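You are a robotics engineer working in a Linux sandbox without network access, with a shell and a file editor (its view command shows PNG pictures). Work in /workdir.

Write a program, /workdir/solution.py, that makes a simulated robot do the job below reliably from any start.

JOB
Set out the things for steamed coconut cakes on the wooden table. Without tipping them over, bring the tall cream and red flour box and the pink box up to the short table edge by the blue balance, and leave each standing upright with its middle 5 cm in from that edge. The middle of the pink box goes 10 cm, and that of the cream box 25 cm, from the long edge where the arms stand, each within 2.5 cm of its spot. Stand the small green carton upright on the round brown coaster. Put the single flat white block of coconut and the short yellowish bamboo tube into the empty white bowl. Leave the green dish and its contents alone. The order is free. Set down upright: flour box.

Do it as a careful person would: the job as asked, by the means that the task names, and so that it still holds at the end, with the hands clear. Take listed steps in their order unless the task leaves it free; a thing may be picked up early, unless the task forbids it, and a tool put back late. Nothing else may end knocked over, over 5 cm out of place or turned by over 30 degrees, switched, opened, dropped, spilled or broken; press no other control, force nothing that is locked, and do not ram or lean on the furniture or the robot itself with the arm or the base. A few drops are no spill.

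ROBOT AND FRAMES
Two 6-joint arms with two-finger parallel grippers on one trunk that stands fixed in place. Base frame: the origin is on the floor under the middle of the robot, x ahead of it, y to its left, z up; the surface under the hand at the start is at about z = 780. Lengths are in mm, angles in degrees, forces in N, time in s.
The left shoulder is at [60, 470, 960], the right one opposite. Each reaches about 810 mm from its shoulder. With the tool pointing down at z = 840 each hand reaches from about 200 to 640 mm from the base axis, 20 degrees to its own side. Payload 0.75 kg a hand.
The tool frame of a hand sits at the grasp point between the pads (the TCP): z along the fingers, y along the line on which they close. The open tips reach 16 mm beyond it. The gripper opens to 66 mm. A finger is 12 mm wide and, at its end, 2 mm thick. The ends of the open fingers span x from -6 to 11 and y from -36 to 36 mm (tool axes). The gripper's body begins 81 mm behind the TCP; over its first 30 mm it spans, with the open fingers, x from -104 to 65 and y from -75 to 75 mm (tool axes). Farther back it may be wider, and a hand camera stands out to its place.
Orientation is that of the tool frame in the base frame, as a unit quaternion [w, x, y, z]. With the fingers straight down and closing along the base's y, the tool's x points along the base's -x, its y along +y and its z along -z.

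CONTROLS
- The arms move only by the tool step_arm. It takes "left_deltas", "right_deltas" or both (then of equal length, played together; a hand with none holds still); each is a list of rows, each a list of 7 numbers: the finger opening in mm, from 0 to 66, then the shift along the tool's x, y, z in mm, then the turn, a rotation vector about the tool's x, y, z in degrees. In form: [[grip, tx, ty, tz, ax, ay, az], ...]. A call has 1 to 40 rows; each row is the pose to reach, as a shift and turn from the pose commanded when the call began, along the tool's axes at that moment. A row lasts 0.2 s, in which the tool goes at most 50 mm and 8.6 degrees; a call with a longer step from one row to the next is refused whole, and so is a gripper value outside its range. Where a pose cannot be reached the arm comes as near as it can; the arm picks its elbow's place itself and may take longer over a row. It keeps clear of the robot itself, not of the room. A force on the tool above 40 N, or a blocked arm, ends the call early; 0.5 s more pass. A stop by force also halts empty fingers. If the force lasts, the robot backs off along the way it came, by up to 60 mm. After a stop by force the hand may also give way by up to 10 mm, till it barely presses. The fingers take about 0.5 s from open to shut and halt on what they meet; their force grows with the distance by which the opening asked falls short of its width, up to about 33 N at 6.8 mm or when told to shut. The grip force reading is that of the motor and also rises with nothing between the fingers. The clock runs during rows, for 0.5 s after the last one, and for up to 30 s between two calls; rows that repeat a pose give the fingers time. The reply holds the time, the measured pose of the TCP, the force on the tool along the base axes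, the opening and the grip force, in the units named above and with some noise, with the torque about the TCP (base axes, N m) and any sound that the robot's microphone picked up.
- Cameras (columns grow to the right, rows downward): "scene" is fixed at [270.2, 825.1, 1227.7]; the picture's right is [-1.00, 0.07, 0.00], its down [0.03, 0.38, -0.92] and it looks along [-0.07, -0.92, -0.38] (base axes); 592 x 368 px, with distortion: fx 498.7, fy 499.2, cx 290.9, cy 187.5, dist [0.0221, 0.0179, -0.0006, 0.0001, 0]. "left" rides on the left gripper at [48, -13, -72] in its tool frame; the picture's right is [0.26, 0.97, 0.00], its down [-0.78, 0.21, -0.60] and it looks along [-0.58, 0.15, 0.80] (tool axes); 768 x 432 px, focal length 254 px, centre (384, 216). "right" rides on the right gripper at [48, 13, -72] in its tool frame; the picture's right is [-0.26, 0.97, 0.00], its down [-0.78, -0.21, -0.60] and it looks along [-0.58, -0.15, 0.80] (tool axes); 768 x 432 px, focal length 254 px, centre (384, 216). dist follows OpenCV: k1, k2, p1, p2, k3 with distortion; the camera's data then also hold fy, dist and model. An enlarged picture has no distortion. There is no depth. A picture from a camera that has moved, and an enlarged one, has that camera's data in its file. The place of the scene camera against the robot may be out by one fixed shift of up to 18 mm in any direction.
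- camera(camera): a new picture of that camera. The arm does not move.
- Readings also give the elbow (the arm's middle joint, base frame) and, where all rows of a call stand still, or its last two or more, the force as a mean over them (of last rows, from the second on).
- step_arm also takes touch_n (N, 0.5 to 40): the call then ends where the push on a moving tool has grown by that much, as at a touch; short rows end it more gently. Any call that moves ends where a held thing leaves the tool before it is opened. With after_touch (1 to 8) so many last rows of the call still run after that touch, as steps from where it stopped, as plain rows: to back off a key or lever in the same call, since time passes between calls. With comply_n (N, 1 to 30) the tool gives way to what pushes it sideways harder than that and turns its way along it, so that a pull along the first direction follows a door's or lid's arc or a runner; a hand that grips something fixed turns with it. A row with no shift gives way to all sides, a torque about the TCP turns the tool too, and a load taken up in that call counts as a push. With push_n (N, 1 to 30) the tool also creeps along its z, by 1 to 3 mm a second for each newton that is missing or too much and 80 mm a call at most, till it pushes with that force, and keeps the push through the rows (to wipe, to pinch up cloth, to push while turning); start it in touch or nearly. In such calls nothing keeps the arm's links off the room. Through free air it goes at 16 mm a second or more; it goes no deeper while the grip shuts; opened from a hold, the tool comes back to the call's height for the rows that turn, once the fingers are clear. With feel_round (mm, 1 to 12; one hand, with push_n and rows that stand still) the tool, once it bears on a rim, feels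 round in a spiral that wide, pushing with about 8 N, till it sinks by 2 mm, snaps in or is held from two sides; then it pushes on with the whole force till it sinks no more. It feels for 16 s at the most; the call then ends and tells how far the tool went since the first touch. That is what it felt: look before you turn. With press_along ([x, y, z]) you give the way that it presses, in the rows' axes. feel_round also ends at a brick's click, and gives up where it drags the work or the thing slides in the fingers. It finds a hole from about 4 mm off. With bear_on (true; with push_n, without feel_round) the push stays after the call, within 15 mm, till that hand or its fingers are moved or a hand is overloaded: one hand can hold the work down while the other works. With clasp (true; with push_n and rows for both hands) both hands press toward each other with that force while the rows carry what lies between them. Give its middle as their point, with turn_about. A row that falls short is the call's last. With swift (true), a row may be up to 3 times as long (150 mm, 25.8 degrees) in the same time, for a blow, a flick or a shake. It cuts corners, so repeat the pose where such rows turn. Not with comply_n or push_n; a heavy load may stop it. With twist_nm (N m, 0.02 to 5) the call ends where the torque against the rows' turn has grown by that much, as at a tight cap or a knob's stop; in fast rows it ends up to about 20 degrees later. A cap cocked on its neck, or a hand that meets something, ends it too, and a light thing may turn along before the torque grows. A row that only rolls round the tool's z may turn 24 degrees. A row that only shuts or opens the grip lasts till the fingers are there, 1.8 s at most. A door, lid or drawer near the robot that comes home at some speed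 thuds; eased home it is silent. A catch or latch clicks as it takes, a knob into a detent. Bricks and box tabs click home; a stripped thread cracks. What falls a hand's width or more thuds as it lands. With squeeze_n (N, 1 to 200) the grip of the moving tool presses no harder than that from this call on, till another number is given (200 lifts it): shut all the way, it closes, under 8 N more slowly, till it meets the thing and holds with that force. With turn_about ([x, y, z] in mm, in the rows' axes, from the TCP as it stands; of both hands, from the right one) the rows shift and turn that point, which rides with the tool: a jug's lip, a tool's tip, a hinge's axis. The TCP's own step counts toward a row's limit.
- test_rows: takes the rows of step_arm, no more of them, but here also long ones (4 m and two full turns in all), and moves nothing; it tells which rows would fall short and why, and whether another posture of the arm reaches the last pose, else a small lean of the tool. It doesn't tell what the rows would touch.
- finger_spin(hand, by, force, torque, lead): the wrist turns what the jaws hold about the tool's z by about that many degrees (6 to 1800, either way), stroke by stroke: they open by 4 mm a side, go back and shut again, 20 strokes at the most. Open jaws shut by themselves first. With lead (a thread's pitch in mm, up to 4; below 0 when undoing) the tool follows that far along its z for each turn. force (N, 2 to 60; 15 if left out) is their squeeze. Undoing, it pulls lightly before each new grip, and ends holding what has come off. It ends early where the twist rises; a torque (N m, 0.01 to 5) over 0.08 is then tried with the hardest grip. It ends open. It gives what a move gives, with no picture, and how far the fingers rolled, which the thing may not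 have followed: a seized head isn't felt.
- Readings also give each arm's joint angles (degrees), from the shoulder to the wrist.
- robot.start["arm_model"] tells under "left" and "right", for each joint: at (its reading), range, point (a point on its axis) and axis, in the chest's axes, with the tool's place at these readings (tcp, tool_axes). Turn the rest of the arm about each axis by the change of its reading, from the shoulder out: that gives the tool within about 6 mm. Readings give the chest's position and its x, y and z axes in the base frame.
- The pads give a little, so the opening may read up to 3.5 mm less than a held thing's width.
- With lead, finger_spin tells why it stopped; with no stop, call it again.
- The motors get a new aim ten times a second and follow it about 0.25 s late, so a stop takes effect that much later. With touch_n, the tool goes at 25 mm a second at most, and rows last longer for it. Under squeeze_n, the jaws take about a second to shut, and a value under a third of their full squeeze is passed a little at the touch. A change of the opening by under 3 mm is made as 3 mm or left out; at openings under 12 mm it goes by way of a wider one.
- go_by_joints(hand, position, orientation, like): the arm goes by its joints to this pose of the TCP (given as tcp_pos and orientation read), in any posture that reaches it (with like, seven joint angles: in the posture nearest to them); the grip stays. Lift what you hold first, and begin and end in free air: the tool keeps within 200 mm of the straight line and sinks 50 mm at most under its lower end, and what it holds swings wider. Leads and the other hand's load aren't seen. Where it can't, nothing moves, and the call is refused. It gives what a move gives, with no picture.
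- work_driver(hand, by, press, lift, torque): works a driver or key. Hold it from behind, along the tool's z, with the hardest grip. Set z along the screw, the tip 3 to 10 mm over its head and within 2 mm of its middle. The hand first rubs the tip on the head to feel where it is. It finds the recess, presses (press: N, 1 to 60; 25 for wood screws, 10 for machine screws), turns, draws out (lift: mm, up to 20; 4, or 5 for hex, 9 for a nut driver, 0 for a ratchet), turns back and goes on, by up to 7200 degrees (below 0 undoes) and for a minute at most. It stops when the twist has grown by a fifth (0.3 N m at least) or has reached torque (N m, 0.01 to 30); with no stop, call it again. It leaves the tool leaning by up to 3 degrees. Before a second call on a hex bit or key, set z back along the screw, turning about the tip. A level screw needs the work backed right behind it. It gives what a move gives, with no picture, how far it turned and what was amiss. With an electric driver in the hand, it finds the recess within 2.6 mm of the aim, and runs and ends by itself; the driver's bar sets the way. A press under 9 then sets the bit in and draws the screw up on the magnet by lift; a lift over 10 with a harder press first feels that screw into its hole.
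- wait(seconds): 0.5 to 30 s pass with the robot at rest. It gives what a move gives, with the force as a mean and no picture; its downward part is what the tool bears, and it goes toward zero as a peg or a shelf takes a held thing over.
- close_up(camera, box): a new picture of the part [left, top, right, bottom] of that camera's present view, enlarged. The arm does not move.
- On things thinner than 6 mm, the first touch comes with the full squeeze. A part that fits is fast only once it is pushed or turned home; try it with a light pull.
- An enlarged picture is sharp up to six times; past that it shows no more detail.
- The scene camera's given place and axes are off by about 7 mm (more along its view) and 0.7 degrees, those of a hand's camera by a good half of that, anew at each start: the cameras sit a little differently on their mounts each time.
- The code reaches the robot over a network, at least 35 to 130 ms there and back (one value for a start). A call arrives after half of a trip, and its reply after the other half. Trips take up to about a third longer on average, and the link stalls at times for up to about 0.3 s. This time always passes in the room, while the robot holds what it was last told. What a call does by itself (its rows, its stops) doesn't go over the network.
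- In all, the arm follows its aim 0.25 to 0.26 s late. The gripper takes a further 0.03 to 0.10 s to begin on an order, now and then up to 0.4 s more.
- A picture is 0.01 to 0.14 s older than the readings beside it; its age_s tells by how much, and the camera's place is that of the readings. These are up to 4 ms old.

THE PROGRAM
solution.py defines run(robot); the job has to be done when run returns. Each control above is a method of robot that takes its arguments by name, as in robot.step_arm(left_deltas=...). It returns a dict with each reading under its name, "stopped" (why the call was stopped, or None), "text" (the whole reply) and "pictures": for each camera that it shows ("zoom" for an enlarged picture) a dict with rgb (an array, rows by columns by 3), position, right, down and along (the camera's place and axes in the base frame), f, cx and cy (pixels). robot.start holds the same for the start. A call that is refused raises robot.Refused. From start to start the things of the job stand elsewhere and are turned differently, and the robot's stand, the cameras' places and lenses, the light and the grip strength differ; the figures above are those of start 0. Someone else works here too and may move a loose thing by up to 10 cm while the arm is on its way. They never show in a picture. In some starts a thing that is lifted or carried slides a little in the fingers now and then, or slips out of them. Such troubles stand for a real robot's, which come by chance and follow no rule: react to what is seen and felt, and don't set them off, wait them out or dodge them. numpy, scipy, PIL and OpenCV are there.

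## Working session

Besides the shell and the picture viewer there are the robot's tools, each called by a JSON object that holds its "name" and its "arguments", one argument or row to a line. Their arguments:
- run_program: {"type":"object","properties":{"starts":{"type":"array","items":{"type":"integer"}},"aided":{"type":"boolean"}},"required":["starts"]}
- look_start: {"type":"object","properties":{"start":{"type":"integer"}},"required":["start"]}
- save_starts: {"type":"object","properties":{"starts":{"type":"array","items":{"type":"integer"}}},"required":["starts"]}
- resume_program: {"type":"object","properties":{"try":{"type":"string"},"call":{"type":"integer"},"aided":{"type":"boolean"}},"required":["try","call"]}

Start 0 reads:
clock: 0.0
left_tcp_pos: [288.3, 29.2, 1035.2]
left_orientation: [-0.004, 0.001, 1.0, 0.007]
left_force: [-0.3, -0.6, 0.5]
left_moment: [0.02, -0.03, -0.03]
left_gripper_width: 65.9
left_gripper_force: 0.0
left_joint angles: [62.6, 30.4, 0.0, 50.8, 0.2, 99.8, 62.5]
left_elbow: [154.0, 290.0, 1188.9]
right_tcp_pos: [324.0, -264.8, 1099.3]
right_orientation: [-0.003, -0.001, 1.0, -0.003]
right_force: [0.0, 0.6, 0.0]
right_moment: [-0.01, 0.03, -0.03]
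right_gripper_width: 65.9
right_gripper_force: 0.1
right_joint angles: [37.9, -4.1, 0.0, 87.3, 0.0, 97.3, 37.7]
right_elbow: [90.0, -447.1, 1263.1]
chest position: [-0.0, -0.1, 960.1]
chest axes: [[1.0, 0.0, 0.0], [0.0, 1.0, 0.0], [0.0, 0.0, 1.0]]
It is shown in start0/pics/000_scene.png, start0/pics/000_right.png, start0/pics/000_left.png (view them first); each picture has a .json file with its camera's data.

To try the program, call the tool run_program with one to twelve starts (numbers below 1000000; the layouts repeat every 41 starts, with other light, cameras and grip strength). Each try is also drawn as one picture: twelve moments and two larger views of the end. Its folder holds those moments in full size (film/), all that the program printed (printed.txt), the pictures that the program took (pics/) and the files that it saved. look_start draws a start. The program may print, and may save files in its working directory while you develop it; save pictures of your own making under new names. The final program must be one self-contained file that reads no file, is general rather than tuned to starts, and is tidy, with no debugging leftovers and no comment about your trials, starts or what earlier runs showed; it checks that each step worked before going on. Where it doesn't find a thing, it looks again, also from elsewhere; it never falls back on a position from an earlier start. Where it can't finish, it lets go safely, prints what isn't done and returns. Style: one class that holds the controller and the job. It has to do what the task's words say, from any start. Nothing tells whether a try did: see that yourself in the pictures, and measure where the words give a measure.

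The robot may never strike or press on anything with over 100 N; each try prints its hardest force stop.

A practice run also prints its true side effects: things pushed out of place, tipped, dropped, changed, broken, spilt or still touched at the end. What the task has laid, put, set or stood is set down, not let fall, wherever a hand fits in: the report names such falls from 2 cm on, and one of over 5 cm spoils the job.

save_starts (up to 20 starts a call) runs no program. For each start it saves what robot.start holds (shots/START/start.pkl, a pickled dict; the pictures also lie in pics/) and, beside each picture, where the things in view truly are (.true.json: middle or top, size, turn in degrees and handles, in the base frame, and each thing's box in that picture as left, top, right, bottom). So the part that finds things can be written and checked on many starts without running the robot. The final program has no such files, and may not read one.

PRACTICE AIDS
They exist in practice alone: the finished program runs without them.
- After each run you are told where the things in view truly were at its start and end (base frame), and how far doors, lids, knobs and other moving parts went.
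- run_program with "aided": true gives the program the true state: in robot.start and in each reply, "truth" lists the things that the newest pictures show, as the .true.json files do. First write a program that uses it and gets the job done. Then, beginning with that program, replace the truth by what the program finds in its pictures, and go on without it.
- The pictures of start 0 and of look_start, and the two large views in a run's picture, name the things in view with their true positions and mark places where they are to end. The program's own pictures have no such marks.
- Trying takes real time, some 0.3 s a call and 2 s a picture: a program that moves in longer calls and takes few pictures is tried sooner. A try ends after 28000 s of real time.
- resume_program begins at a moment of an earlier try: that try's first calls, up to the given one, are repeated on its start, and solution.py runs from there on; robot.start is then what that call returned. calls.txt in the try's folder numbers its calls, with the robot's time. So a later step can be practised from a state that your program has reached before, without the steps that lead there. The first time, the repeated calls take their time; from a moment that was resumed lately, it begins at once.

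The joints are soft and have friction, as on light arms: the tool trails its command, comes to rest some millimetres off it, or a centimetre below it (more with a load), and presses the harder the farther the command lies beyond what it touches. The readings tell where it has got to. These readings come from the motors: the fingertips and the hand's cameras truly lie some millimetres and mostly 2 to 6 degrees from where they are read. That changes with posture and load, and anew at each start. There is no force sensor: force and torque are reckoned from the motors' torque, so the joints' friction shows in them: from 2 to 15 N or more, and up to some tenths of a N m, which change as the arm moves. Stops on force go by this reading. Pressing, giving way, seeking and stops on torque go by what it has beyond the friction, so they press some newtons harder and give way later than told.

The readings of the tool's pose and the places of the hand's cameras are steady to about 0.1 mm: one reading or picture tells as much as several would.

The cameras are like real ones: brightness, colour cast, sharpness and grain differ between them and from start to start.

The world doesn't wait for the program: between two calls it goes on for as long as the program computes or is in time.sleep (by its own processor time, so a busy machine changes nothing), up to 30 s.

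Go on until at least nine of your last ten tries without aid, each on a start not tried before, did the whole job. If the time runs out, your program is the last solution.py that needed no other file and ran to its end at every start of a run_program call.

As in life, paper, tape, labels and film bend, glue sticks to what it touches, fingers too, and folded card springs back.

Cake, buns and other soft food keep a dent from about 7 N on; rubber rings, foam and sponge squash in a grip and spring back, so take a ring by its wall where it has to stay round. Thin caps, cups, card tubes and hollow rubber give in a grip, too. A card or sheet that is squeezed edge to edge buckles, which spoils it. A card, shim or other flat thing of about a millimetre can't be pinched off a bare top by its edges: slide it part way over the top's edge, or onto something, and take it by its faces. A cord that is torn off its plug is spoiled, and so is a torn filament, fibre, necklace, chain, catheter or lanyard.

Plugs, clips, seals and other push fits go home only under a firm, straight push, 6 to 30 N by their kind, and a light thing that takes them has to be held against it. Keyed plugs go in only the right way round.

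```bash
cd /workdir; ls -laR . | head -50; cat start0/pics/*.json; nproc; free -g; python3 -c "import cv2, scipy, numpy, PIL; print(cv2.__version__, scipy.__version__, numpy.__version__, PIL.__version__)"; python3 --version; pip list 2>/dev/null
```

```text
.:
total 16
drwxr-xr-x  4 agent agent 4096 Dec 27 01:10 .
drwxr-xr-x 22 root  root  4096 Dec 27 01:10 ..
drwxr-xr-x  2 agent agent 4096 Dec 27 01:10 pics
drwxr-xr-x  3 agent agent 4096 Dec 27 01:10 start0

./pics:
total 8
drwxr-xr-x 2 agent agent 4096 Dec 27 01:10 .
drwxr-xr-x 4 agent agent 4096 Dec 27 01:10 ..

./start0:
total 12
drwxr-xr-x 3 agent agent 4096 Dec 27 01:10 .
drwxr-xr-x 4 agent agent 4096 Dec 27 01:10 ..
drwxr-xr-x 2 agent agent 4096 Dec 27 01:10 pics

./start0/pics:
total 1244
drwxr-xr-x 2 agent agent   4096 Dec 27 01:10 .
drwxr-xr-x 3 agent agent   4096 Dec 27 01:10 ..
-rw-r--r-- 1 agent agent    195 Jan  1  1970 000_left.json
-rw-r--r-- 1 agent agent 482469 Jan  1  1970 000_left.png
-rw-r--r-- 1 agent agent    198 Jan  1  1970 000_right.json
-rw-r--r-- 1 agent agent 457452 Jan  1  1970 000_right.png
-rw-r--r-- 1 agent agent    274 Jan  1  1970 000_scene.json
-rw-r--r-- 1 agent agent 310718 Jan  1  1970 000_scene.png
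{"position": [240.9, 14.8, 1107.8], "right": [-0.2535, 0.9672, 0.0157], "down": [0.7823, 0.1954, 0.5915], "along": [0.5691, 0.1622, -0.8061], "f": 254.5, "cx": 384.0, "cy": 216.0, "age_s": 0.041}{"position": [276.8, -251.7, 1171.3], "right": [0.2555, 0.9668, -0.0068], "down": [0.7794, -0.2019, 0.5931], "along": [0.5721, -0.1568, -0.805], "f": 254.5, "cx": 384.0, "cy": 216.0, "age_s": 0.031}{"position": [270.2, 825.1, 1227.7], "right": [-0.9972, 0.0745, 0.0], "down": [0.0285, 0.3811, -0.9241], "along": [-0.0689, -0.9215, -0.3822], "f": 498.7, "cx": 290.9, "cy": 187.5, "fy": 499.2, "dist": [0.0221, 0.0179, -0.0006, 0.0001, 0], "model": "radial", "age_s": 0.082}2
               total        used        free      shared  buff/cache   available
Mem:               3           0           3           0           0           3
Swap:              0           0           0
4.12.0 1.16.1 2.3.5 12.3.0
Python 3.13.15
```

View /workdir/start0/pics/000_scene.png

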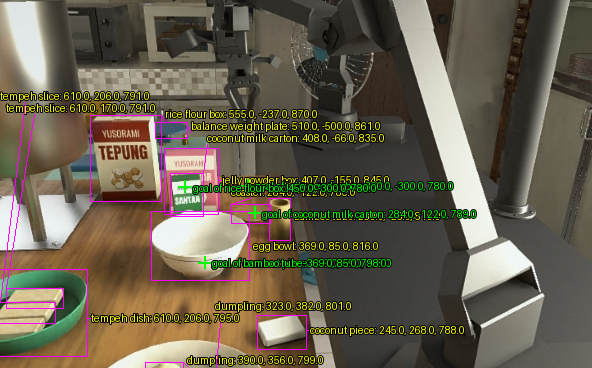

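View /workdir/start0/pics/000_left.png

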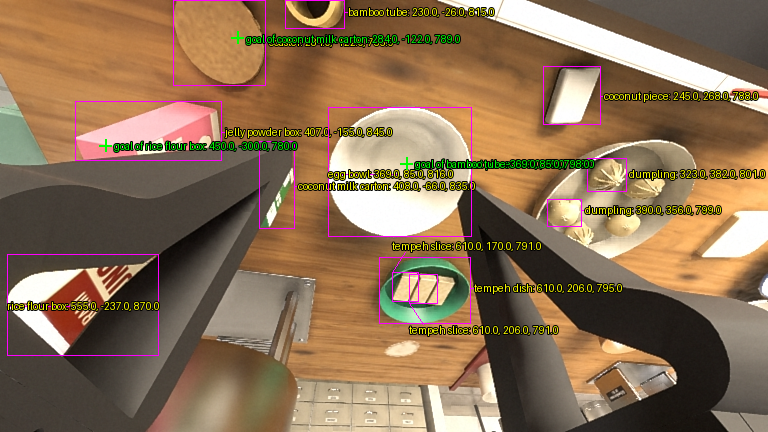

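View /workdir/start0/pics/000_right.png

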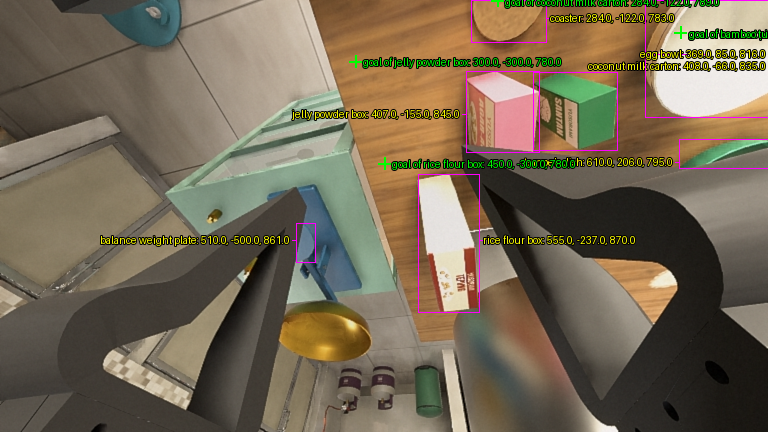

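{"name": "save_starts", "arguments": {
  "starts": [0,1,2,3,4,5,6,7,8,9,10,11,12,13,14,15,16,17,18,19]
}}

```text
shots/0: start.pkl, pics/000_scene.true.json, pics/000_right.true.json, pics/000_left.true.json
shots/1: start.pkl, pics/000_scene.true.json, pics/000_right.true.json, pics/000_left.true.json
shots/2: start.pkl, pics/000_scene.true.json, pics/000_right.true.json, pics/000_left.true.json
shots/3: start.pkl, pics/000_scene.true.json, pics/000_right.true.json, pics/000_left.true.json
shots/4: start.pkl, pics/000_scene.true.json, pics/000_right.true.json, pics/000_left.true.json
shots/5: start.pkl, pics/000_scene.true.json, pics/000_right.true.json, pics/000_left.true.json
shots/6: start.pkl, pics/000_scene.true.json, pics/000_right.true.json, pics/000_left.true.json
shots/7: start.pkl, pics/000_scene.true.json, pics/000_right.true.json, pics/000_left.true.json
shots/8: start.pkl, pics/000_scene.true.json, pics/000_right.true.json, pics/000_left.true.json
shots/9: start.pkl, pics/000_scene.true.json, pics/000_right.true.json, pics/000_left.true.json
shots/10: start.pkl, pics/000_scene.true.json, pics/000_right.true.json, pics/000_left.true.json
shots/11: start.pkl, pics/000_scene.true.json, pics/000_right.true.json, pics/000_left.true.json
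shots/12: start.pkl, pics/000_scene.true.json, pics/000_right.true.json, pics/000_left.true.json
shots/13: start.pkl, pics/000_scene.true.json, pics/000_right.true.json, pics/000_left.true.json
shots/14: start.pkl, pics/000_scene.true.json, pics/000_right.true.json, pics/000_left.true.json
shots/15: start.pkl, pics/000_scene.true.json, pics/000_right.true.json, pics/000_left.true.json
shots/16: start.pkl, pics/000_scene.true.json, pics/000_right.true.json, pics/000_left.true.json
shots/17: start.pkl, pics/000_scene.true.json, pics/000_right.true.json, pics/000_left.true.json
shots/18: start.pkl, pics/000_scene.true.json, pics/000_right.true.json, pics/000_left.true.json
shots/19: start.pkl, pics/000_scene.true.json, pics/000_right.true.json, pics/000_left.true.json
```

```bash
cd /workdir; ls -R shots/0; cat shots/0/pics/000_scene.true.json; echo; cat shots/0/pics/000_right.true.json; echo; python3 -c "
import pickle
d=pickle.load(open('shots/0/start.pkl','rb'))
for k,v in d.items():
    if k=='pictures':
        for c,p in v.items(): print(c,{a:(b if a!='rgb' else b.shape) for a,b in p.items()})
    else: print(repr(k),':',v)
"
```

```text
shots/0:
pics
start.pkl

shots/0/pics:
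000_left.json
000_left.png
000_left.true.json
000_right.json
000_right.png
000_right.true.json
000_scene.json
000_scene.png
000_scene.true.json
{"time_s": 0.0, "things": [{"name": "jelly powder box", "centre": [407.0, -155.0, 845.0], "size": [100.0, 40.0, 130.0], "yaw": 0.0, "tilt": 0, "foot_top_z": [780.0, 910.0], "box": [164, 148, 218, 214]}, {"name": "rice flour box", "centre": [555.0, -237.0, 870.0], "size": [120.0, 55.0, 180.0], "yaw": 0.0, "tilt": 0, "foot_top_z": [780.0, 960.0], "box": [90, 115, 161, 201]}, {"name": "coconut milk carton", "centre": [408.0, -66.0, 835.0], "size": [55.0, 35.0, 110.0], "yaw": 10.0, "tilt": 0, "foot_top_z": [780.0, 890.0], "box": [170, 173, 203, 216]}, {"name": "coaster", "centre": [284.0, -122.0, 783.0], "size": [84.0, 84.0, 6.0], "yaw": -76.0, "tilt": 0, "foot_top_z": [780.0, 786.0], "box": [231, 204, 270, 223]}, {"name": "coconut piece", "centre": [245.0, 268.0, 788.0], "size": [60.0, 40.0, 16.0], "yaw": -164.0, "tilt": 0, "foot_top_z": [780.0, 796.0], "box": [257, 315, 306, 349]}, {"name": "egg bowl", "centre": [369.0, 85.0, 816.0], "size": [160.0, 152.0, 71.0], "yaw": 78.0, "tilt": 0, "foot_top_z": [780.0, 851.0], "box": [151, 211, 249, 280]}, {"name": "bamboo tube", "centre": [230.0, -26.0, 815.0], "size": [41.0, 35.0, 70.0], "yaw": 12.0, "tilt": 0, "foot_top_z": [780.0, 850.0], "box": [269, 198, 290, 240]}, {"name": "balance weight plate", "centre": [510.0, -500.0, 861.0], "moves": "turns", "axis": [0.0, 1.0, 0.0], "pivot": [510.0, -500.0, 832.0], "now": 0.0, "shut_open": [0.0, 12.0], "box": [155, 122, 187, 138]}, {"name": "dumpling", "centre": [390.0, 356.0, 799.0], "size": [43.0, 43.0, 34.0], "yaw": 0.0, "tilt": 16, "foot_top_z": [775.0, 823.0], "box": [145, 362, 183, 377]}, {"name": "dumpling", "centre": [323.0, 382.0, 801.0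], "size": [43.0, 43.0, 33.0], "yaw": -13.0, "tilt": 0, "foot_top_z": [784.0, 817.0], "box": [215, 374, 228, 377]}, {"name": "tempeh slice", "centre": [610.0, 170.0, 791.0], "size": [70.0, 32.0, 14.0], "yaw": 0.0, "tilt": 0, "foot_top_z": [784.0, 798.0], "box": [6, 288, 63, 308]}, {"name": "tempeh slice", "centre": [610.0, 206.0, 791.0], "size": [70.0, 32.0, 14.0], "yaw": 0.0, "tilt": 0, "foot_top_z": [784.0, 798.0], "box": [-5, 302, 55, 323]}, {"name": "tempeh dish", "centre": [610.0, 206.0, 795.0], "size": [170.0, 162.0, 31.0], "yaw": 0.0, "tilt": 0, "foot_top_z": [780.0, 811.0], "box": [-13, 269, 87, 356]}]}
{"time_s": 0.0, "things": [{"name": "jelly powder box", "centre": [407.0, -155.0, 845.0], "size": [100.0, 40.0, 130.0], "yaw": 0.0, "tilt": 0, "foot_top_z": [780.0, 910.0], "box": [466, 71, 539, 152]}, {"name": "rice flour box", "centre": [555.0, -237.0, 870.0], "size": [120.0, 55.0, 180.0], "yaw": 0.0, "tilt": 0, "foot_top_z": [780.0, 960.0], "box": [418, 174, 479, 312]}, {"name": "coconut milk carton", "centre": [408.0, -66.0, 835.0], "size": [55.0, 35.0, 110.0], "yaw": 10.0, "tilt": 0, "foot_top_z": [780.0, 890.0], "box": [533, 72, 617, 150]}, {"name": "coaster", "centre": [284.0, -122.0, 783.0], "size": [84.0, 84.0, 6.0], "yaw": -76.0, "tilt": 0, "foot_top_z": [780.0, 786.0], "box": [471, 0, 546, 42]}, {"name": "coconut piece", "centre": [245.0, 268.0, 788.0], "size": [60.0, 40.0, 16.0], "yaw": -164.0, "tilt": 0, "foot_top_z": [780.0, 796.0]}, {"name": "egg bowl", "centre": [369.0, 85.0, 816.0], "size": [160.0, 152.0, 71.0], "yaw": 78.0, "tilt": 0, "foot_top_z": [780.0, 851.0], "box": [645, 0, 768, 117]}, {"name": "bamboo tube", "centre": [230.0, -26.0, 815.0], "size": [41.0, 35.0, 70.0], "yaw": 12.0, "tilt": 0, "foot_top_z": [780.0, 850.0]}, {"name": "balance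 weight plate", "centre": [510.0, -500.0, 861.0], "moves": "turns", "axis": [0.0, 1.0, 0.0], "pivot": [510.0, -500.0, 832.0], "now": 0.0, "shut_open": [0.0, 12.0], "box": [296, 223, 315, 262]}, {"name": "dumpling", "centre": [390.0, 356.0, 799.0], "size": [43.0, 43.0, 34.0], "yaw": 0.0, "tilt": 16, "foot_top_z": [775.0, 823.0]}, {"name": "dumpling", "centre": [323.0, 382.0, 801.0], "size": [43.0, 43.0, 33.0], "yaw": -13.0, "tilt": 0, "foot_top_z": [784.0, 817.0]}, {"name": "tempeh slice", "centre": [610.0, 170.0, 791.0], "size": [70.0, 32.0, 14.0], "yaw": 0.0, "tilt": 0, "foot_top_z": [784.0, 798.0]}, {"name": "tempeh slice", "centre": [610.0, 206.0, 791.0], "size": [70.0, 32.0, 14.0], "yaw": 0.0, "tilt": 0, "foot_top_z": [784.0, 798.0]}, {"name": "tempeh dish", "centre": [610.0, 206.0, 795.0], "size": [170.0, 162.0, 31.0], "yaw": 0.0, "tilt": 0, "foot_top_z": [780.0, 811.0], "box": [679, 139, 768, 168]}]}
'stopped' : None
'text' : clock: 0.0
left_tcp_pos: [288.3, 29.2, 1035.2]
left_orientation: [-0.004, 0.001, 1.0, 0.007]
left_force: [-0.3, -0.6, 0.5]
left_moment: [0.02, -0.03, -0.03]
left_gripper_width: 65.9
left_gripper_force: 0.0
left_joint angles: [62.6, 30.4, 0.0, 50.8, 0.2, 99.8, 62.5]
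left_elbow: [154.0, 290.0, 1188.9]
right_tcp_pos: [324.0, -264.8, 1099.3]
right_orientation: [-0.003, -0.001, 1.0, -0.003]
right_force: [0.0, 0.6, 0.0]
right_moment: [-0.01, 0.03, -0.03]
right_gripper_width: 65.9
right_gripper_force: 0.1
right_joint angles: [37.9, -4.1, 0.0, 87.3, 0.0, 97.3, 37.7]
right_elbow: [90.0, -447.1, 1263.1]
chest position: [-0.0, -0.1, 960.1]
chest axes: [[1.0, 0.0, 0.0], [0.0, 1.0, 0.0], [0.0, 0.0, 1.0]]
'clock' : 0.0
'left_tcp_pos' : [288.3, 29.2, 1035.2]
'left_orientation' : [-0.004, 0.001, 1.0, 0.007]
'left_force' : [-0.3, -0.6, 0.5]
'left_moment' : [0.02, -0.03, -0.03]
'left_gripper_width' : 65.9
'left_gripper_force' : 0.0
'left_joint angles' : [62.6, 30.4, 0.0, 50.8, 0.2, 99.8, 62.5]
'left_elbow' : [154.0, 290.0, 1188.9]
'right_tcp_pos' : [324.0, -264.8, 1099.3]
'right_orientation' : [-0.003, -0.001, 1.0, -0.003]
'right_force' : [0.0, 0.6, 0.0]
'right_moment' : [-0.01, 0.03, -0.03]
'right_gripper_width' : 65.9
'right_gripper_force' : 0.1
'right_joint angles' : [37.9, -4.1, 0.0, 87.3, 0.0, 97.3, 37.7]
'right_elbow' : [90.0, -447.1, 1263.1]
'chest position' : [-0.0, -0.1, 960.1]
'chest axes' : [[1.0, 0.0, 0.0], [0.0, 1.0, 0.0], [0.0, 0.0, 1.0]]
scene {'position': array([ 270.2,  825.1, 1227.7]), 'right': array([-0.9972,  0.0745,  0.    ]), 'down': array([ 0.0285,  0.3811, -0.9241]), 'along': array([-0.0689, -0.9215, -0.3822]), 'f': 498.7, 'cx': 290.9, 'cy': 187.5, 'fy': 499.2, 'dist': array([ 0.0221,  0.0179, -0.0006,  0.0001,  0.    ]), 'model': 'radial', 'age_s': 0.082, 'rgb': (368, 592, 3)}
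right {'position': array([ 276.8, -251.7, 1171.3]), 'right': array([ 0.2555,  0.9668, -0.0068]), 'down': array([ 0.7794, -0.2019,  0.5931]), 'along': array([ 0.5721, -0.1568, -0.805 ]), 'f': 254.5, 'cx': 384.0, 'cy': 216.0, 'age_s': 0.031, 'rgb': (432, 768, 3)}
left {'position': array([ 240.9,   14.8, 1107.8]), 'right': array([-0.2535,  0.9672,  0.0157]), 'down': array([0.7823, 0.1954, 0.5915]), 'along': array([ 0.5691,  0.1622, -0.8061]), 'f': 254.5, 'cx': 384.0, 'cy': 216.0, 'age_s': 0.041, 'rgb': (432, 768, 3)}
'arm_model' : {'left': {'at': [62.58, 30.39, 0.0, 50.77, 0.18, 99.79, 62.49], 'range': [[-175.0, 175.0], [-104.0, 70.0], [0.0, 0.0], [2.0, 178.0], [-175.0, 175.0], [-105.0, 126.0], [-175.0, 175.0]], 'point': [[60.0, 470.0, -48.0], [60.0, 470.0, 0.0], [60.0, 470.0, 0.0], [153.5, 289.7, 228.7], [244.6, 114.3, 259.4], [290.1, 26.6, 274.8], [289.0, 28.0, 170.0]], 'axis': [[0.0, 0.0, -1.0], [0.8876, 0.4606, 0.0], [0.0, 0.0, 0.0], [0.8876, 0.4606, 0.0], [-0.4551, 0.8771, -0.1537], [0.8878, 0.4601, -0.003], [0.0103, -0.0133, 0.9999]], 'slides': [False, False, False, False, False, False, False], 'tcp': [288.1, 29.2, 75.1], 'tool_axes': [[-1.0, 0.0012, 0.0096], [0.0014, 0.9999, 0.0133], [-0.0095, 0.0133, -0.9999]]}, 'right': {'at': [37.89, -4.08, 0.0, 87.26, -0.03, 97.27, 37.74], 'range': [[-175.0, 175.0], [-104.0, 70.0], [0.0, 0.0], [2.0, 178.0], [-175.0, 175.0], [-105.0, 126.0], [-175.0, 175.0]], 'point': [[60.0, -470.0, -48.1], [60.0, -470.0, 0.0], [60.0, -470.0, 0.0], [90.1, -446.6, 303.5], [246.8, -324.7, 327.2], [325.1, -263.7, 339.1], [324.5, -264.2, 234.3]], 'axis': [[0.0, 0.0, 1.0], [-0.6141, 0.7892, 0.0], [0.0, 0.0, 0.0], [-0.6141, 0.7892, 0.0], [0.7836, 0.6098, 0.1186], [-0.6141, 0.7892, -0.0006], [-0.006, -0.0054, -1.0]], 'slides': [False, False, False, False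, False, False, False], 'tcp': [324.0, -264.8, 139.3], 'tool_axes': [[-1.0, -0.0017, 0.0052], [-0.0017, 1.0, -0.0054], [-0.0052, -0.0054, -1.0]]}}
```

```bash
cd /workdir; python3 -c "
import json,pickle
for s in range(20):
    th={}
    for c in ['scene','left','right']:
        for t in json.load(open(f'shots/{s}/pics/000_{c}.true.json'))['things']:
            th.setdefault(t['name'],t)
    d=pickle.load(open(f'shots/{s}/start.pkl','rb'))
    print('==',s,'L',d['left_tcp_pos'],'R',d['right_tcp_pos'],'chest',d['chest position'],'scene',d['pictures']['scene']['position'],d['pictures']['scene']['along'], d['pictures']['scene']['f'])
    for n in ['rice flour box','jelly powder box','coconut milk carton','coaster','coconut piece','egg bowl','bamboo tube','tempeh dish','balance weight plate']:
        t=th.get(n)
        if t: print('   ',n,t['centre'],t.get('size'),t.get('yaw'),t.get('foot_top_z'))
        else: print('   ',n,'--')
    print('   others',[n for n in th if n not in ['rice flour box','jelly powder box','coconut milk carton','coaster','coconut piece','egg bowl','bamboo tube','tempeh dish','balance weight plate']])
"
```

```text
== 0 L [288.3, 29.2, 1035.2] R [324.0, -264.8, 1099.3] chest [-0.0, -0.1, 960.1] scene [ 270.2  825.1 1227.7] [-0.0689 -0.9215 -0.3822] 498.7
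    rice flour box [555.0, -237.0, 870.0] [120.0, 55.0, 180.0] 0.0 [780.0, 960.0]
    jelly powder box [407.0, -155.0, 845.0] [100.0, 40.0, 130.0] 0.0 [780.0, 910.0]
    coconut milk carton [408.0, -66.0, 835.0] [55.0, 35.0, 110.0] 10.0 [780.0, 890.0]
    coaster [284.0, -122.0, 783.0] [84.0, 84.0, 6.0] -76.0 [780.0, 786.0]
    coconut piece [245.0, 268.0, 788.0] [60.0, 40.0, 16.0] -164.0 [780.0, 796.0]
    egg bowl [369.0, 85.0, 816.0] [160.0, 152.0, 71.0] 78.0 [780.0, 851.0]
    bamboo tube [230.0, -26.0, 815.0] [41.0, 35.0, 70.0] 12.0 [780.0, 850.0]
    tempeh dish [610.0, 206.0, 795.0] [170.0, 162.0, 31.0] 0.0 [780.0, 811.0]
    balance weight plate [510.0, -500.0, 861.0] None None None
   others ['dumpling', 'tempeh slice']
== 1 L [396.4, 470.5, 1101.9] R [324.5, -402.2, 1107.6] chest [0.0, -0.0, 960.1] scene [ 187.2  900.6 1159.3] [ 0.128  -0.9693 -0.2099] 498.7
    rice flour box [472.0, -383.0, 870.0] [120.0, 55.0, 180.0] 0.0 [780.0, 960.0]
    jelly powder box [279.0, -420.0, 845.0] [100.0, 40.0, 130.0] 0.0 [780.0, 910.0]
    coconut milk carton [500.0, -269.0, 835.0] [55.0, 35.0, 110.0] -165.0 [780.0, 890.0]
    coaster [354.0, -267.0, 783.0] [84.0, 84.0, 6.0] -162.0 [780.0, 786.0]
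    coconut piece [248.0, -23.0, 788.0] [60.0, 40.0, 16.0] 159.0 [780.0, 796.0]
    egg bowl [391.0, -103.0, 816.0] [160.0, 152.0, 71.0] 104.0 [780.0, 851.0]
    bamboo tube [251.0, -85.0, 815.0] [41.0, 35.0, 70.0] -2.0 [780.0, 850.0]
    tempeh dish --
    balance weight plate [510.0, -600.0, 861.0] None None None
   others ['wooden table', 'dumpling', 'bread slice', 'dumpling tray', 'coffee bean bowl']
== 2 L [289.9, 2.7, 1034.9] R [344.3, -401.4, 1152.6] chest [0.0, 0.0, 960.0] scene [  68.3 1043.2 1167.4] [ 0.2038 -0.9569 -0.207 ] 498.7
    rice flour box [554.0, -344.0, 870.0] [120.0, 55.0, 180.0] 0.0 [780.0, 960.0]
    jelly powder box [318.0, -343.0, 845.0] [100.0, 40.0, 130.0] 0.0 [780.0, 910.0]
    coconut milk carton [581.0, -251.0, 835.0] [55.0, 35.0, 110.0] 3.0 [780.0, 890.0]
    coaster [346.0, -223.0, 783.0] [84.0, 84.0, 6.0] -105.0 [780.0, 786.0]
    coconut piece [296.0, 107.0, 788.0] [60.0, 40.0, 16.0] -143.0 [780.0, 796.0]
    egg bowl [465.0, -51.0, 816.0] [160.0, 152.0, 71.0] -89.0 [780.0, 851.0]
    bamboo tube [283.0, -38.0, 815.0] [41.0, 35.0, 70.0] -172.0 [780.0, 850.0]
    tempeh dish --
    balance weight plate [560.0, -550.0, 861.0] None None None
   others ['wooden table', 'dumpling', 'dumpling tray', 'tempeh slice']
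== 3 L [348.8, 62.6, 1035.2] R [438.3, -323.5, 1037.7] chest [-0.1, -0.2, 959.9] scene [ 462.5  801.9 1137.6] [-0.2201 -0.9351 -0.2777] 498.7
    rice flour box [537.0, -164.0, 870.0] [120.0, 55.0, 180.0] 0.0 [780.0, 960.0]
    jelly powder box [380.0, -328.0, 845.0] [100.0, 40.0, 130.0] 0.0 [780.0, 910.0]
    coconut milk carton [631.0, -87.0, 835.0] [55.0, 35.0, 110.0] 174.0 [780.0, 890.0]
    coaster [326.0, -126.0, 783.0] [84.0, 84.0, 6.0] 85.0 [780.0, 786.0]
    coconut piece [284.0, 225.0, 788.0] [60.0, 40.0, 16.0] 61.0 [780.0, 796.0]
    egg bowl [465.0, 70.0, 816.0] [160.0, 152.0, 71.0] 90.0 [780.0, 851.0]
    bamboo tube [281.0, 130.0, 815.0] [41.0, 35.0, 70.0] 14.0 [780.0, 850.0]
    tempeh dish [660.0, 202.0, 795.0] [170.0, 162.0, 31.0] 0.0 [780.0, 811.0]
    balance weight plate [560.0, -500.0, 861.0] None None None
   others ['balance beam', 'market balance', 'dumpling', 'balance goods pan', 'tempeh slice']
== 4 L [395.9, 469.3, 1058.9] R [381.7, -440.9, 1064.0] chest [-0.1, -0.1, 960.0] scene [  189.8 -1171.3  1447.3] [ 0.1686  0.8782 -0.4476] 498.7
    rice flour box [544.0, -419.0, 870.0] [120.0, 55.0, 180.0] 0.0 [780.0, 960.0]
    jelly powder box [323.0, -384.0, 845.0] [100.0, 40.0, 130.0] 0.0 [780.0, 910.0]
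    coconut milk carton [517.0, -170.0, 835.0] [55.0, 35.0, 110.0] -72.0 [780.0, 890.0]
    coaster [276.0, -218.0, 783.0] [84.0, 84.0, 6.0] 28.0 [780.0, 786.0]
    coconut piece [250.0, 41.0, 788.0] [60.0, 40.0, 16.0] -163.0 [780.0, 796.0]
    egg bowl [440.0, -43.0, 816.0] [160.0, 152.0, 71.0] 0.0 [780.0, 851.0]
    bamboo tube [392.0, -159.0, 815.0] [41.0, 35.0, 70.0] 158.0 [780.0, 850.0]
    tempeh dish --
    balance weight plate [510.0, -600.0, 861.0] None None None
   others ['dumpling', 'bread slice', 'dumpling tray', 'coffee bean bowl']
== 5 L [289.9, 0.1, 1035.2] R [415.9, -371.4, 1094.4] chest [0.2, -0.2, 960.0] scene [ 467.2  670.9 1078.4] [-0.3022 -0.9254 -0.2286] 498.7
    rice flour box [416.0, -252.0, 870.0] [120.0, 55.0, 180.0] 0.0 [780.0, 960.0]
    jelly powder box [255.0, -273.0, 845.0] [100.0, 40.0, 130.0] 0.0 [780.0, 910.0]
    coconut milk carton [464.0, -176.0, 835.0] [55.0, 35.0, 110.0] -86.0 [780.0, 890.0]
    coaster [287.0, -165.0, 783.0] [84.0, 84.0, 6.0] 4.0 [780.0, 786.0]
    coconut piece [369.0, 133.0, 788.0] [60.0, 40.0, 16.0] -26.0 [780.0, 796.0]
    egg bowl [430.0, -38.0, 816.0] [160.0, 152.0, 71.0] 87.0 [780.0, 851.0]
    bamboo tube [288.0, 70.0, 815.0] [41.0, 35.0, 70.0] -80.0 [780.0, 850.0]
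    tempeh dish --
    balance weight plate [510.0, -550.0, 861.0] None None None
   others ['dumpling', 'balance beam', 'dumpling tray', 'tempeh slice']
== 6 L [286.1, 48.4, 1094.6] R [319.8, -269.3, 1104.3] chest [-0.0, 0.1, 960.1] scene [ 716.2  964.8 1370.3] [-0.4035 -0.8288 -0.3878] 498.7
    rice flour box [490.0, -323.0, 870.0] [120.0, 55.0, 180.0] 0.0 [780.0, 960.0]
    jelly powder box [330.0, -147.0, 845.0] [100.0, 40.0, 130.0] 0.0 [780.0, 910.0]
    coconut milk carton [523.0, -246.0, 835.0] [55.0, 35.0, 110.0] -53.0 [780.0, 890.0]
    coaster [476.0, -129.0, 783.0] [84.0, 84.0, 6.0] 156.0 [780.0, 786.0]
    coconut piece [271.0, 204.0, 788.0] [60.0, 40.0, 16.0] -158.0 [780.0, 796.0]
    egg bowl [425.0, 28.0, 816.0] [160.0, 152.0, 71.0] -84.0 [780.0, 851.0]
    bamboo tube [231.0, 136.0, 815.0] [41.0, 35.0, 70.0] -79.0 [780.0, 850.0]
    tempeh dish --
    balance weight plate [510.0, -550.0, 861.0] None None None
   others ['dumpling', 'tempeh slice']
== 7 L [281.9, 70.4, 1074.6] R [280.2, -215.4, 1145.6] chest [-0.0, -0.1, 959.9] scene [ 181.2  790.6 1168.9] [ 0.1707 -0.9284 -0.33  ] 498.7
    rice flour box [499.0, -197.0, 870.0] [120.0, 55.0, 180.0] 0.0 [780.0, 960.0]
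    jelly powder box [317.0, -278.0, 845.0] [100.0, 40.0, 130.0] 0.0 [780.0, 910.0]
    coconut milk carton [536.0, -46.0, 835.0] [55.0, 35.0, 110.0] 173.0 [780.0, 890.0]
    coaster [339.0, -118.0, 783.0] [84.0, 84.0, 6.0] 30.0 [780.0, 786.0]
    coconut piece [292.0, 262.0, 788.0] [60.0, 40.0, 16.0] 104.0 [780.0, 796.0]
    egg bowl [440.0, 107.0, 816.0] [160.0, 152.0, 71.0] 0.0 [780.0, 851.0]
    bamboo tube [307.0, 136.0, 815.0] [41.0, 35.0, 70.0] -93.0 [780.0, 850.0]
    tempeh dish --
    balance weight plate --
   others ['wooden table', 'dumpling']
== 8 L [396.6, 470.5, 1111.5] R [305.8, -399.9, 1116.6] chest [0.2, 0.1, 960.0] scene [ 169.7  941.2 1092.2] [ 0.1774 -0.9718 -0.1553] 498.7
    rice flour box [555.0, -374.0, 870.0] [120.0, 55.0, 180.0] 0.0 [780.0, 960.0]
    jelly powder box [405.0, -362.0, 845.0] [100.0, 40.0, 130.0] 0.0 [780.0, 910.0]
    coconut milk carton [577.0, -306.0, 835.0] [55.0, 35.0, 110.0] -26.0 [780.0, 890.0]
    coaster [370.0, -275.0, 783.0] [84.0, 84.0, 6.0] 0.0 [780.0, 786.0]
    coconut piece [323.0, 83.0, 788.0] [60.0, 40.0, 16.0] 7.0 [780.0, 796.0]
    egg bowl [397.0, -123.0, 816.0] [160.0, 152.0, 71.0] -81.0 [780.0, 851.0]
    bamboo tube [226.0, -31.0, 815.0] [41.0, 35.0, 70.0] -135.0 [780.0, 850.0]
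    tempeh dish --
    balance weight plate [510.0, -600.0, 861.0] None None None
   others ['wooden table', 'dumpling', 'bread slice', 'dumpling tray', 'coffee bean bowl']
== 9 L [289.9, -6.0, 1034.9] R [327.1, -345.3, 1076.6] chest [0.1, 0.1, 960.0] scene [ 381.7  646.8 1138.9] [-0.1876 -0.9425 -0.2765] 498.7
    rice flour box [441.0, -358.0, 870.0] [120.0, 55.0, 180.0] 0.0 [780.0, 960.0]
    jelly powder box [251.0, -427.0, 845.0] [100.0, 40.0, 130.0] 0.0 [780.0, 910.0]
    coconut milk carton [511.0, -168.0, 835.0] [55.0, 35.0, 110.0] 84.0 [780.0, 890.0]
    coaster [355.0, -206.0, 783.0] [84.0, 84.0, 6.0] 161.0 [780.0, 786.0]
    coconut piece [289.0, 60.0, 788.0] [60.0, 40.0, 16.0] 5.0 [780.0, 796.0]
    egg bowl [440.0, -38.0, 816.0] [160.0, 152.0, 71.0] 0.0 [780.0, 851.0]
    bamboo tube [320.0, -24.0, 815.0] [41.0, 35.0, 70.0] -129.0 [780.0, 850.0]
    tempeh dish [610.0, 82.0, 795.0] [170.0, 162.0, 31.0] 0.0 [780.0, 811.0]
    balance weight plate [510.0, -600.0, 861.0] None None None
   others ['dumpling', 'dumpling tray', 'tempeh slice']
== 10 L [288.9, 26.7, 1036.1] R [330.8, -255.9, 1076.7] chest [0.1, -0.0, 960.0] scene [ 260.2  759.5 1119.5] [-0.0312 -0.9544 -0.2968] 478.7
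    rice flour box [455.0, -128.0, 870.0] [120.0, 55.0, 180.0] 0.0 [780.0, 960.0]
    jelly powder box [318.0, -254.0, 845.0] [100.0, 40.0, 130.0] 0.0 [780.0, 910.0]
    coconut milk carton [476.0, -54.0, 835.0] [55.0, 35.0, 110.0] -153.0 [780.0, 890.0]
    coaster [248.0, -7.0, 783.0] [84.0, 84.0, 6.0] -2.0 [780.0, 786.0]
    coconut piece [319.0, 257.0, 788.0] [60.0, 40.0, 16.0] -134.0 [780.0, 796.0]
    egg bowl [387.0, 100.0, 816.0] [160.0, 152.0, 71.0] 0.0 [780.0, 851.0]
    bamboo tube [246.0, 79.0, 815.0] [41.0, 35.0, 70.0] -5.0 [780.0, 850.0]
    tempeh dish [557.0, 220.0, 795.0] [170.0, 162.0, 31.0] 0.0 [780.0, 811.0]
    balance weight plate [510.0, -550.0, 861.0] None None None
   others ['tempeh slice', 'dumpling']
== 11 L [288.6, 28.0, 1035.5] R [311.7, -279.3, 1164.3] chest [0.1, -0.1, 960.2] scene [ 415.5  684.8 1272.9] [-0.1459 -0.8907 -0.4306] 488.8
    rice flour box [523.0, -357.0, 870.0] [120.0, 55.0, 180.0] 0.0 [780.0, 960.0]
    jelly powder box [379.0, -295.0, 845.0] [100.0, 40.0, 130.0] 0.0 [780.0, 910.0]
    coconut milk carton [545.0, -189.0, 835.0] [55.0, 35.0, 110.0] -132.0 [780.0, 890.0]
    coaster [350.0, -151.0, 783.0] [84.0, 84.0, 6.0] 12.0 [780.0, 786.0]
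    coconut piece [343.0, 146.0, 788.0] [60.0, 40.0, 16.0] -2.0 [780.0, 796.0]
    egg bowl [519.0, 50.0, 816.0] [160.0, 152.0, 71.0] 0.0 [780.0, 851.0]
    bamboo tube [401.0, -6.0, 815.0] [41.0, 35.0, 70.0] 117.0 [780.0, 850.0]
    tempeh dish --
    balance weight plate --
   others ['wooden table', 'dumpling']
== 12 L [290.2, -0.6, 1035.3] R [305.5, -286.1, 1160.0] chest [0.1, 0.2, 959.9] scene [ 752.1  594.2 1200.8] [-0.5693 -0.752  -0.3323] 487.7
    rice flour box [538.0, -366.0, 870.0] [120.0, 55.0, 180.0] 0.0 [780.0, 960.0]
    jelly powder box [408.0, -273.0, 845.0] [100.0, 40.0, 130.0] 0.0 [780.0, 910.0]
    coconut milk carton [565.0, -228.0, 835.0] [55.0, 35.0, 110.0] 38.0 [780.0, 890.0]
    coaster [236.0, -231.0, 783.0] [84.0, 84.0, 6.0] -97.0 [780.0, 786.0]
    coconut piece [331.0, 169.0, 788.0] [60.0, 40.0, 16.0] 32.0 [780.0, 796.0]
    egg bowl [440.0, -10.0, 816.0] [160.0, 152.0, 71.0] 0.0 [780.0, 851.0]
    bamboo tube [245.0, 89.0, 815.0] [41.0, 35.0, 70.0] 33.0 [780.0, 850.0]
    tempeh dish [610.0, 110.0, 795.0] [170.0, 162.0, 31.0] 0.0 [780.0, 811.0]
    balance weight plate --
   others ['wooden table', 'dumpling', 'tempeh slice', 'dumpling tray']
== 13 L [289.5, 19.9, 1035.7] R [310.9, -351.3, 1067.4] chest [0.1, -0.1, 960.1] scene [ 428.3  739.1 1166.5] [-0.1829 -0.9188 -0.3499] 455.6
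    rice flour box [524.0, -391.0, 870.0] [120.0, 55.0, 180.0] 0.0 [780.0, 960.0]
    jelly powder box [379.0, -273.0, 845.0] [100.0, 40.0, 130.0] 0.0 [780.0, 910.0]
    coconut milk carton [549.0, -115.0, 835.0] [55.0, 35.0, 110.0] 106.0 [780.0, 890.0]
    coaster [362.0, -158.0, 783.0] [84.0, 84.0, 6.0] 17.0 [780.0, 786.0]
    coconut piece [481.0, 218.0, 788.0] [60.0, 40.0, 16.0] 126.0 [780.0, 796.0]
    egg bowl [473.0, 45.0, 816.0] [160.0, 152.0, 71.0] -173.0 [780.0, 851.0]
    bamboo tube [308.0, 110.0, 815.0] [41.0, 35.0, 70.0] 157.0 [780.0, 850.0]
    tempeh dish --
    balance weight plate [510.0, -600.0, 861.0] None None None
   others ['wooden table', 'dumpling']
== 14 L [290.2, 2.0, 1035.2] R [311.2, -336.3, 1167.0] chest [-0.0, -0.0, 960.1] scene [  -3.5 -775.1 1274.3] [ 0.5086  0.7589 -0.4067] 498.7
    rice flour box [524.0, -291.0, 870.0] [120.0, 55.0, 180.0] 0.0 [780.0, 960.0]
    jelly powder box [376.0, -349.0, 845.0] [100.0, 40.0, 130.0] 0.0 [780.0, 910.0]
    coconut milk carton [570.0, -135.0, 835.0] [55.0, 35.0, 110.0] -45.0 [780.0, 890.0]
    coaster [433.0, -143.0, 783.0] [84.0, 84.0, 6.0] 156.0 [780.0, 786.0]
    coconut piece [480.0, 140.0, 788.0] [60.0, 40.0, 16.0] -79.0 [780.0, 796.0]
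    egg bowl [490.0, 14.0, 816.0] [160.0, 152.0, 71.0] 0.0 [780.0, 851.0]
    bamboo tube [317.0, 124.0, 815.0] [41.0, 35.0, 70.0] 107.0 [780.0, 850.0]
    tempeh dish --
    balance weight plate --
   others ['wooden table', 'dumpling', 'dumpling tray', 'tempeh slice']
== 15 L [290.2, 6.0, 1056.2] R [344.8, -374.2, 1066.4] chest [-0.1, 0.3, 960.3] scene [ 300.4  768.7 1112.8] [-0.0063 -0.9683 -0.2496] 498.7
    rice flour box [562.0, -361.0, 870.0] [120.0, 55.0, 180.0] 0.0 [780.0, 960.0]
    jelly powder box [329.0, -375.0, 845.0] [100.0, 40.0, 130.0] 0.0 [780.0, 910.0]
    coconut milk carton [578.0, -199.0, 835.0] [55.0, 35.0, 110.0] 115.0 [780.0, 890.0]
    coaster [441.0, -168.0, 783.0] [84.0, 84.0, 6.0] -44.0 [780.0, 786.0]
    coconut piece [315.0, 179.0, 788.0] [60.0, 40.0, 16.0] -87.0 [780.0, 796.0]
    egg bowl [506.0, 50.0, 816.0] [160.0, 152.0, 71.0] 0.0 [780.0, 851.0]
    bamboo tube [220.0, 19.0, 815.0] [41.0, 35.0, 70.0] -66.0 [780.0, 850.0]
    tempeh dish --
    balance weight plate [510.0, -600.0, 861.0] None None None
   others ['balance beam', 'dumpling']
== 16 L [289.9, 11.5, 1036.1] R [362.5, -273.7, 1090.4] chest [-0.1, 0.0, 959.9] scene [ 788.2  496.5 1250.2] [-0.6276 -0.62   -0.4709] 424.7
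    rice flour box [502.0, -189.0, 870.0] [120.0, 55.0, 180.0] 0.0 [780.0, 960.0]
    jelly powder box [265.0, -182.0, 845.0] [100.0, 40.0, 130.0] 0.0 [780.0, 910.0]
    coconut milk carton [545.0, -98.0, 835.0] [55.0, 35.0, 110.0] 69.0 [780.0, 890.0]
    coaster [394.0, -98.0, 783.0] [84.0, 84.0, 6.0] 174.0 [780.0, 786.0]
    coconut piece [418.0, 233.0, 788.0] [60.0, 40.0, 16.0] 180.0 [780.0, 796.0]
    egg bowl [378.0, 73.0, 816.0] [160.0, 152.0, 71.0] -93.0 [780.0, 851.0]
    bamboo tube [248.0, 4.0, 815.0] [41.0, 35.0, 70.0] -40.0 [780.0, 850.0]
    tempeh dish [557.0, 220.0, 795.0] [170.0, 162.0, 31.0] 0.0 [780.0, 811.0]
    balance weight plate [510.0, -550.0, 861.0] None None None
   others ['wooden table', 'tempeh slice', 'dumpling']
== 17 L [289.8, 6.7, 1035.1] R [325.7, -392.7, 1150.5] chest [-0.1, -0.0, 959.8] scene [ 482.8  731.5 1136.8] [-0.2959 -0.9196 -0.2584] 498.7
    rice flour box [547.0, -324.0, 870.0] [120.0, 55.0, 180.0] 0.0 [780.0, 960.0]
    jelly powder box [298.0, -283.0, 845.0] [100.0, 40.0, 130.0] 0.0 [780.0, 910.0]
    coconut milk carton [534.0, -231.0, 835.0] [55.0, 35.0, 110.0] -16.0 [780.0, 890.0]
    coaster [336.0, -142.0, 783.0] [84.0, 84.0, 6.0] 99.0 [780.0, 786.0]
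    coconut piece [241.0, 122.0, 788.0] [60.0, 40.0, 16.0] -130.0 [780.0, 796.0]
    egg bowl [422.0, 2.0, 816.0] [160.0, 152.0, 71.0] -4.0 [780.0, 851.0]
    bamboo tube [265.0, 13.0, 815.0] [41.0, 35.0, 70.0] 55.0 [780.0, 850.0]
    tempeh dish [610.0, 116.0, 795.0] [170.0, 162.0, 31.0] 0.0 [780.0, 811.0]
    balance weight plate [510.0, -550.0, 861.0] None None None
   others ['dumpling', 'tempeh slice', 'dumpling tray']
== 18 L [338.7, 103.8, 1036.3] R [312.9, -166.3, 1090.0] chest [-0.2, 0.1, 959.8] scene [ 150.3 1144.1 1114.6] [ 0.1286 -0.9769 -0.171 ] 498.7
    rice flour box [489.0, -115.0, 870.0] [120.0, 55.0, 180.0] 0.0 [780.0, 960.0]
    jelly powder box [389.0, -276.0, 845.0] [100.0, 40.0, 130.0] 0.0 [780.0, 910.0]
    coconut milk carton [603.0, 66.0, 835.0] [55.0, 35.0, 110.0] -69.0 [780.0, 890.0]
    coaster [276.0, -57.0, 783.0] [84.0, 84.0, 6.0] 81.0 [780.0, 786.0]
    coconut piece [272.0, 248.0, 788.0] [60.0, 40.0, 16.0] -60.0 [780.0, 796.0]
    egg bowl [427.0, 200.0, 816.0] [160.0, 152.0, 71.0] -166.0 [780.0, 851.0]
    bamboo tube [239.0, 159.0, 815.0] [41.0, 35.0, 70.0] 32.0 [780.0, 850.0]
    tempeh dish [645.0, 270.0, 795.0] [170.0, 162.0, 31.0] 0.0 [780.0, 811.0]
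    balance weight plate [510.0, -500.0, 861.0] None None None
   others ['wooden table', 'dumpling', 'tempeh slice']
== 19 L [283.9, 60.9, 1061.5] R [293.1, -199.1, 1102.2] chest [-0.2, 0.1, 960.0] scene [-383.8 -466.5 1216.7] [ 0.7759  0.5499 -0.3093] 498.7
    rice flour box [415.0, -206.0, 870.0] [120.0, 55.0, 180.0] 0.0 [780.0, 960.0]
    jelly powder box [340.0, -280.0, 845.0] [100.0, 40.0, 130.0] 0.0 [780.0, 910.0]
    coconut milk carton [476.0, -25.0, 835.0] [55.0, 35.0, 110.0] -40.0 [780.0, 890.0]
    coaster [244.0, -80.0, 783.0] [84.0, 84.0, 6.0] -110.0 [780.0, 786.0]
    coconut piece [293.0, 269.0, 788.0] [60.0, 40.0, 16.0] 147.0 [780.0, 796.0]
    egg bowl [388.0, 100.0, 816.0] [160.0, 152.0, 71.0] 0.0 [780.0, 851.0]
    bamboo tube [260.0, 52.0, 815.0] [41.0, 35.0, 70.0] 89.0 [780.0, 850.0]
    tempeh dish [558.0, 220.0, 795.0] [170.0, 162.0, 31.0] 0.0 [780.0, 811.0]
    balance weight plate --
   others ['tempeh slice', 'dumpling']
```

```bash
cd /workdir; mkdir -p view; python3 -c "
import cv2, numpy as np
for k in range(0,20,6):
    ims=[cv2.imread(f'shots/{s}/pics/000_scene.png') for s in range(k,min(k+6,20))]
    while len(ims)<6: ims.append(ims[0]*0)
    cv2.imwrite(f'view/sc{k}.png',np.vstack([np.hstack(ims[i:i+2]) for i in (0,2,4)]))
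"
```

```text
(no output)
```

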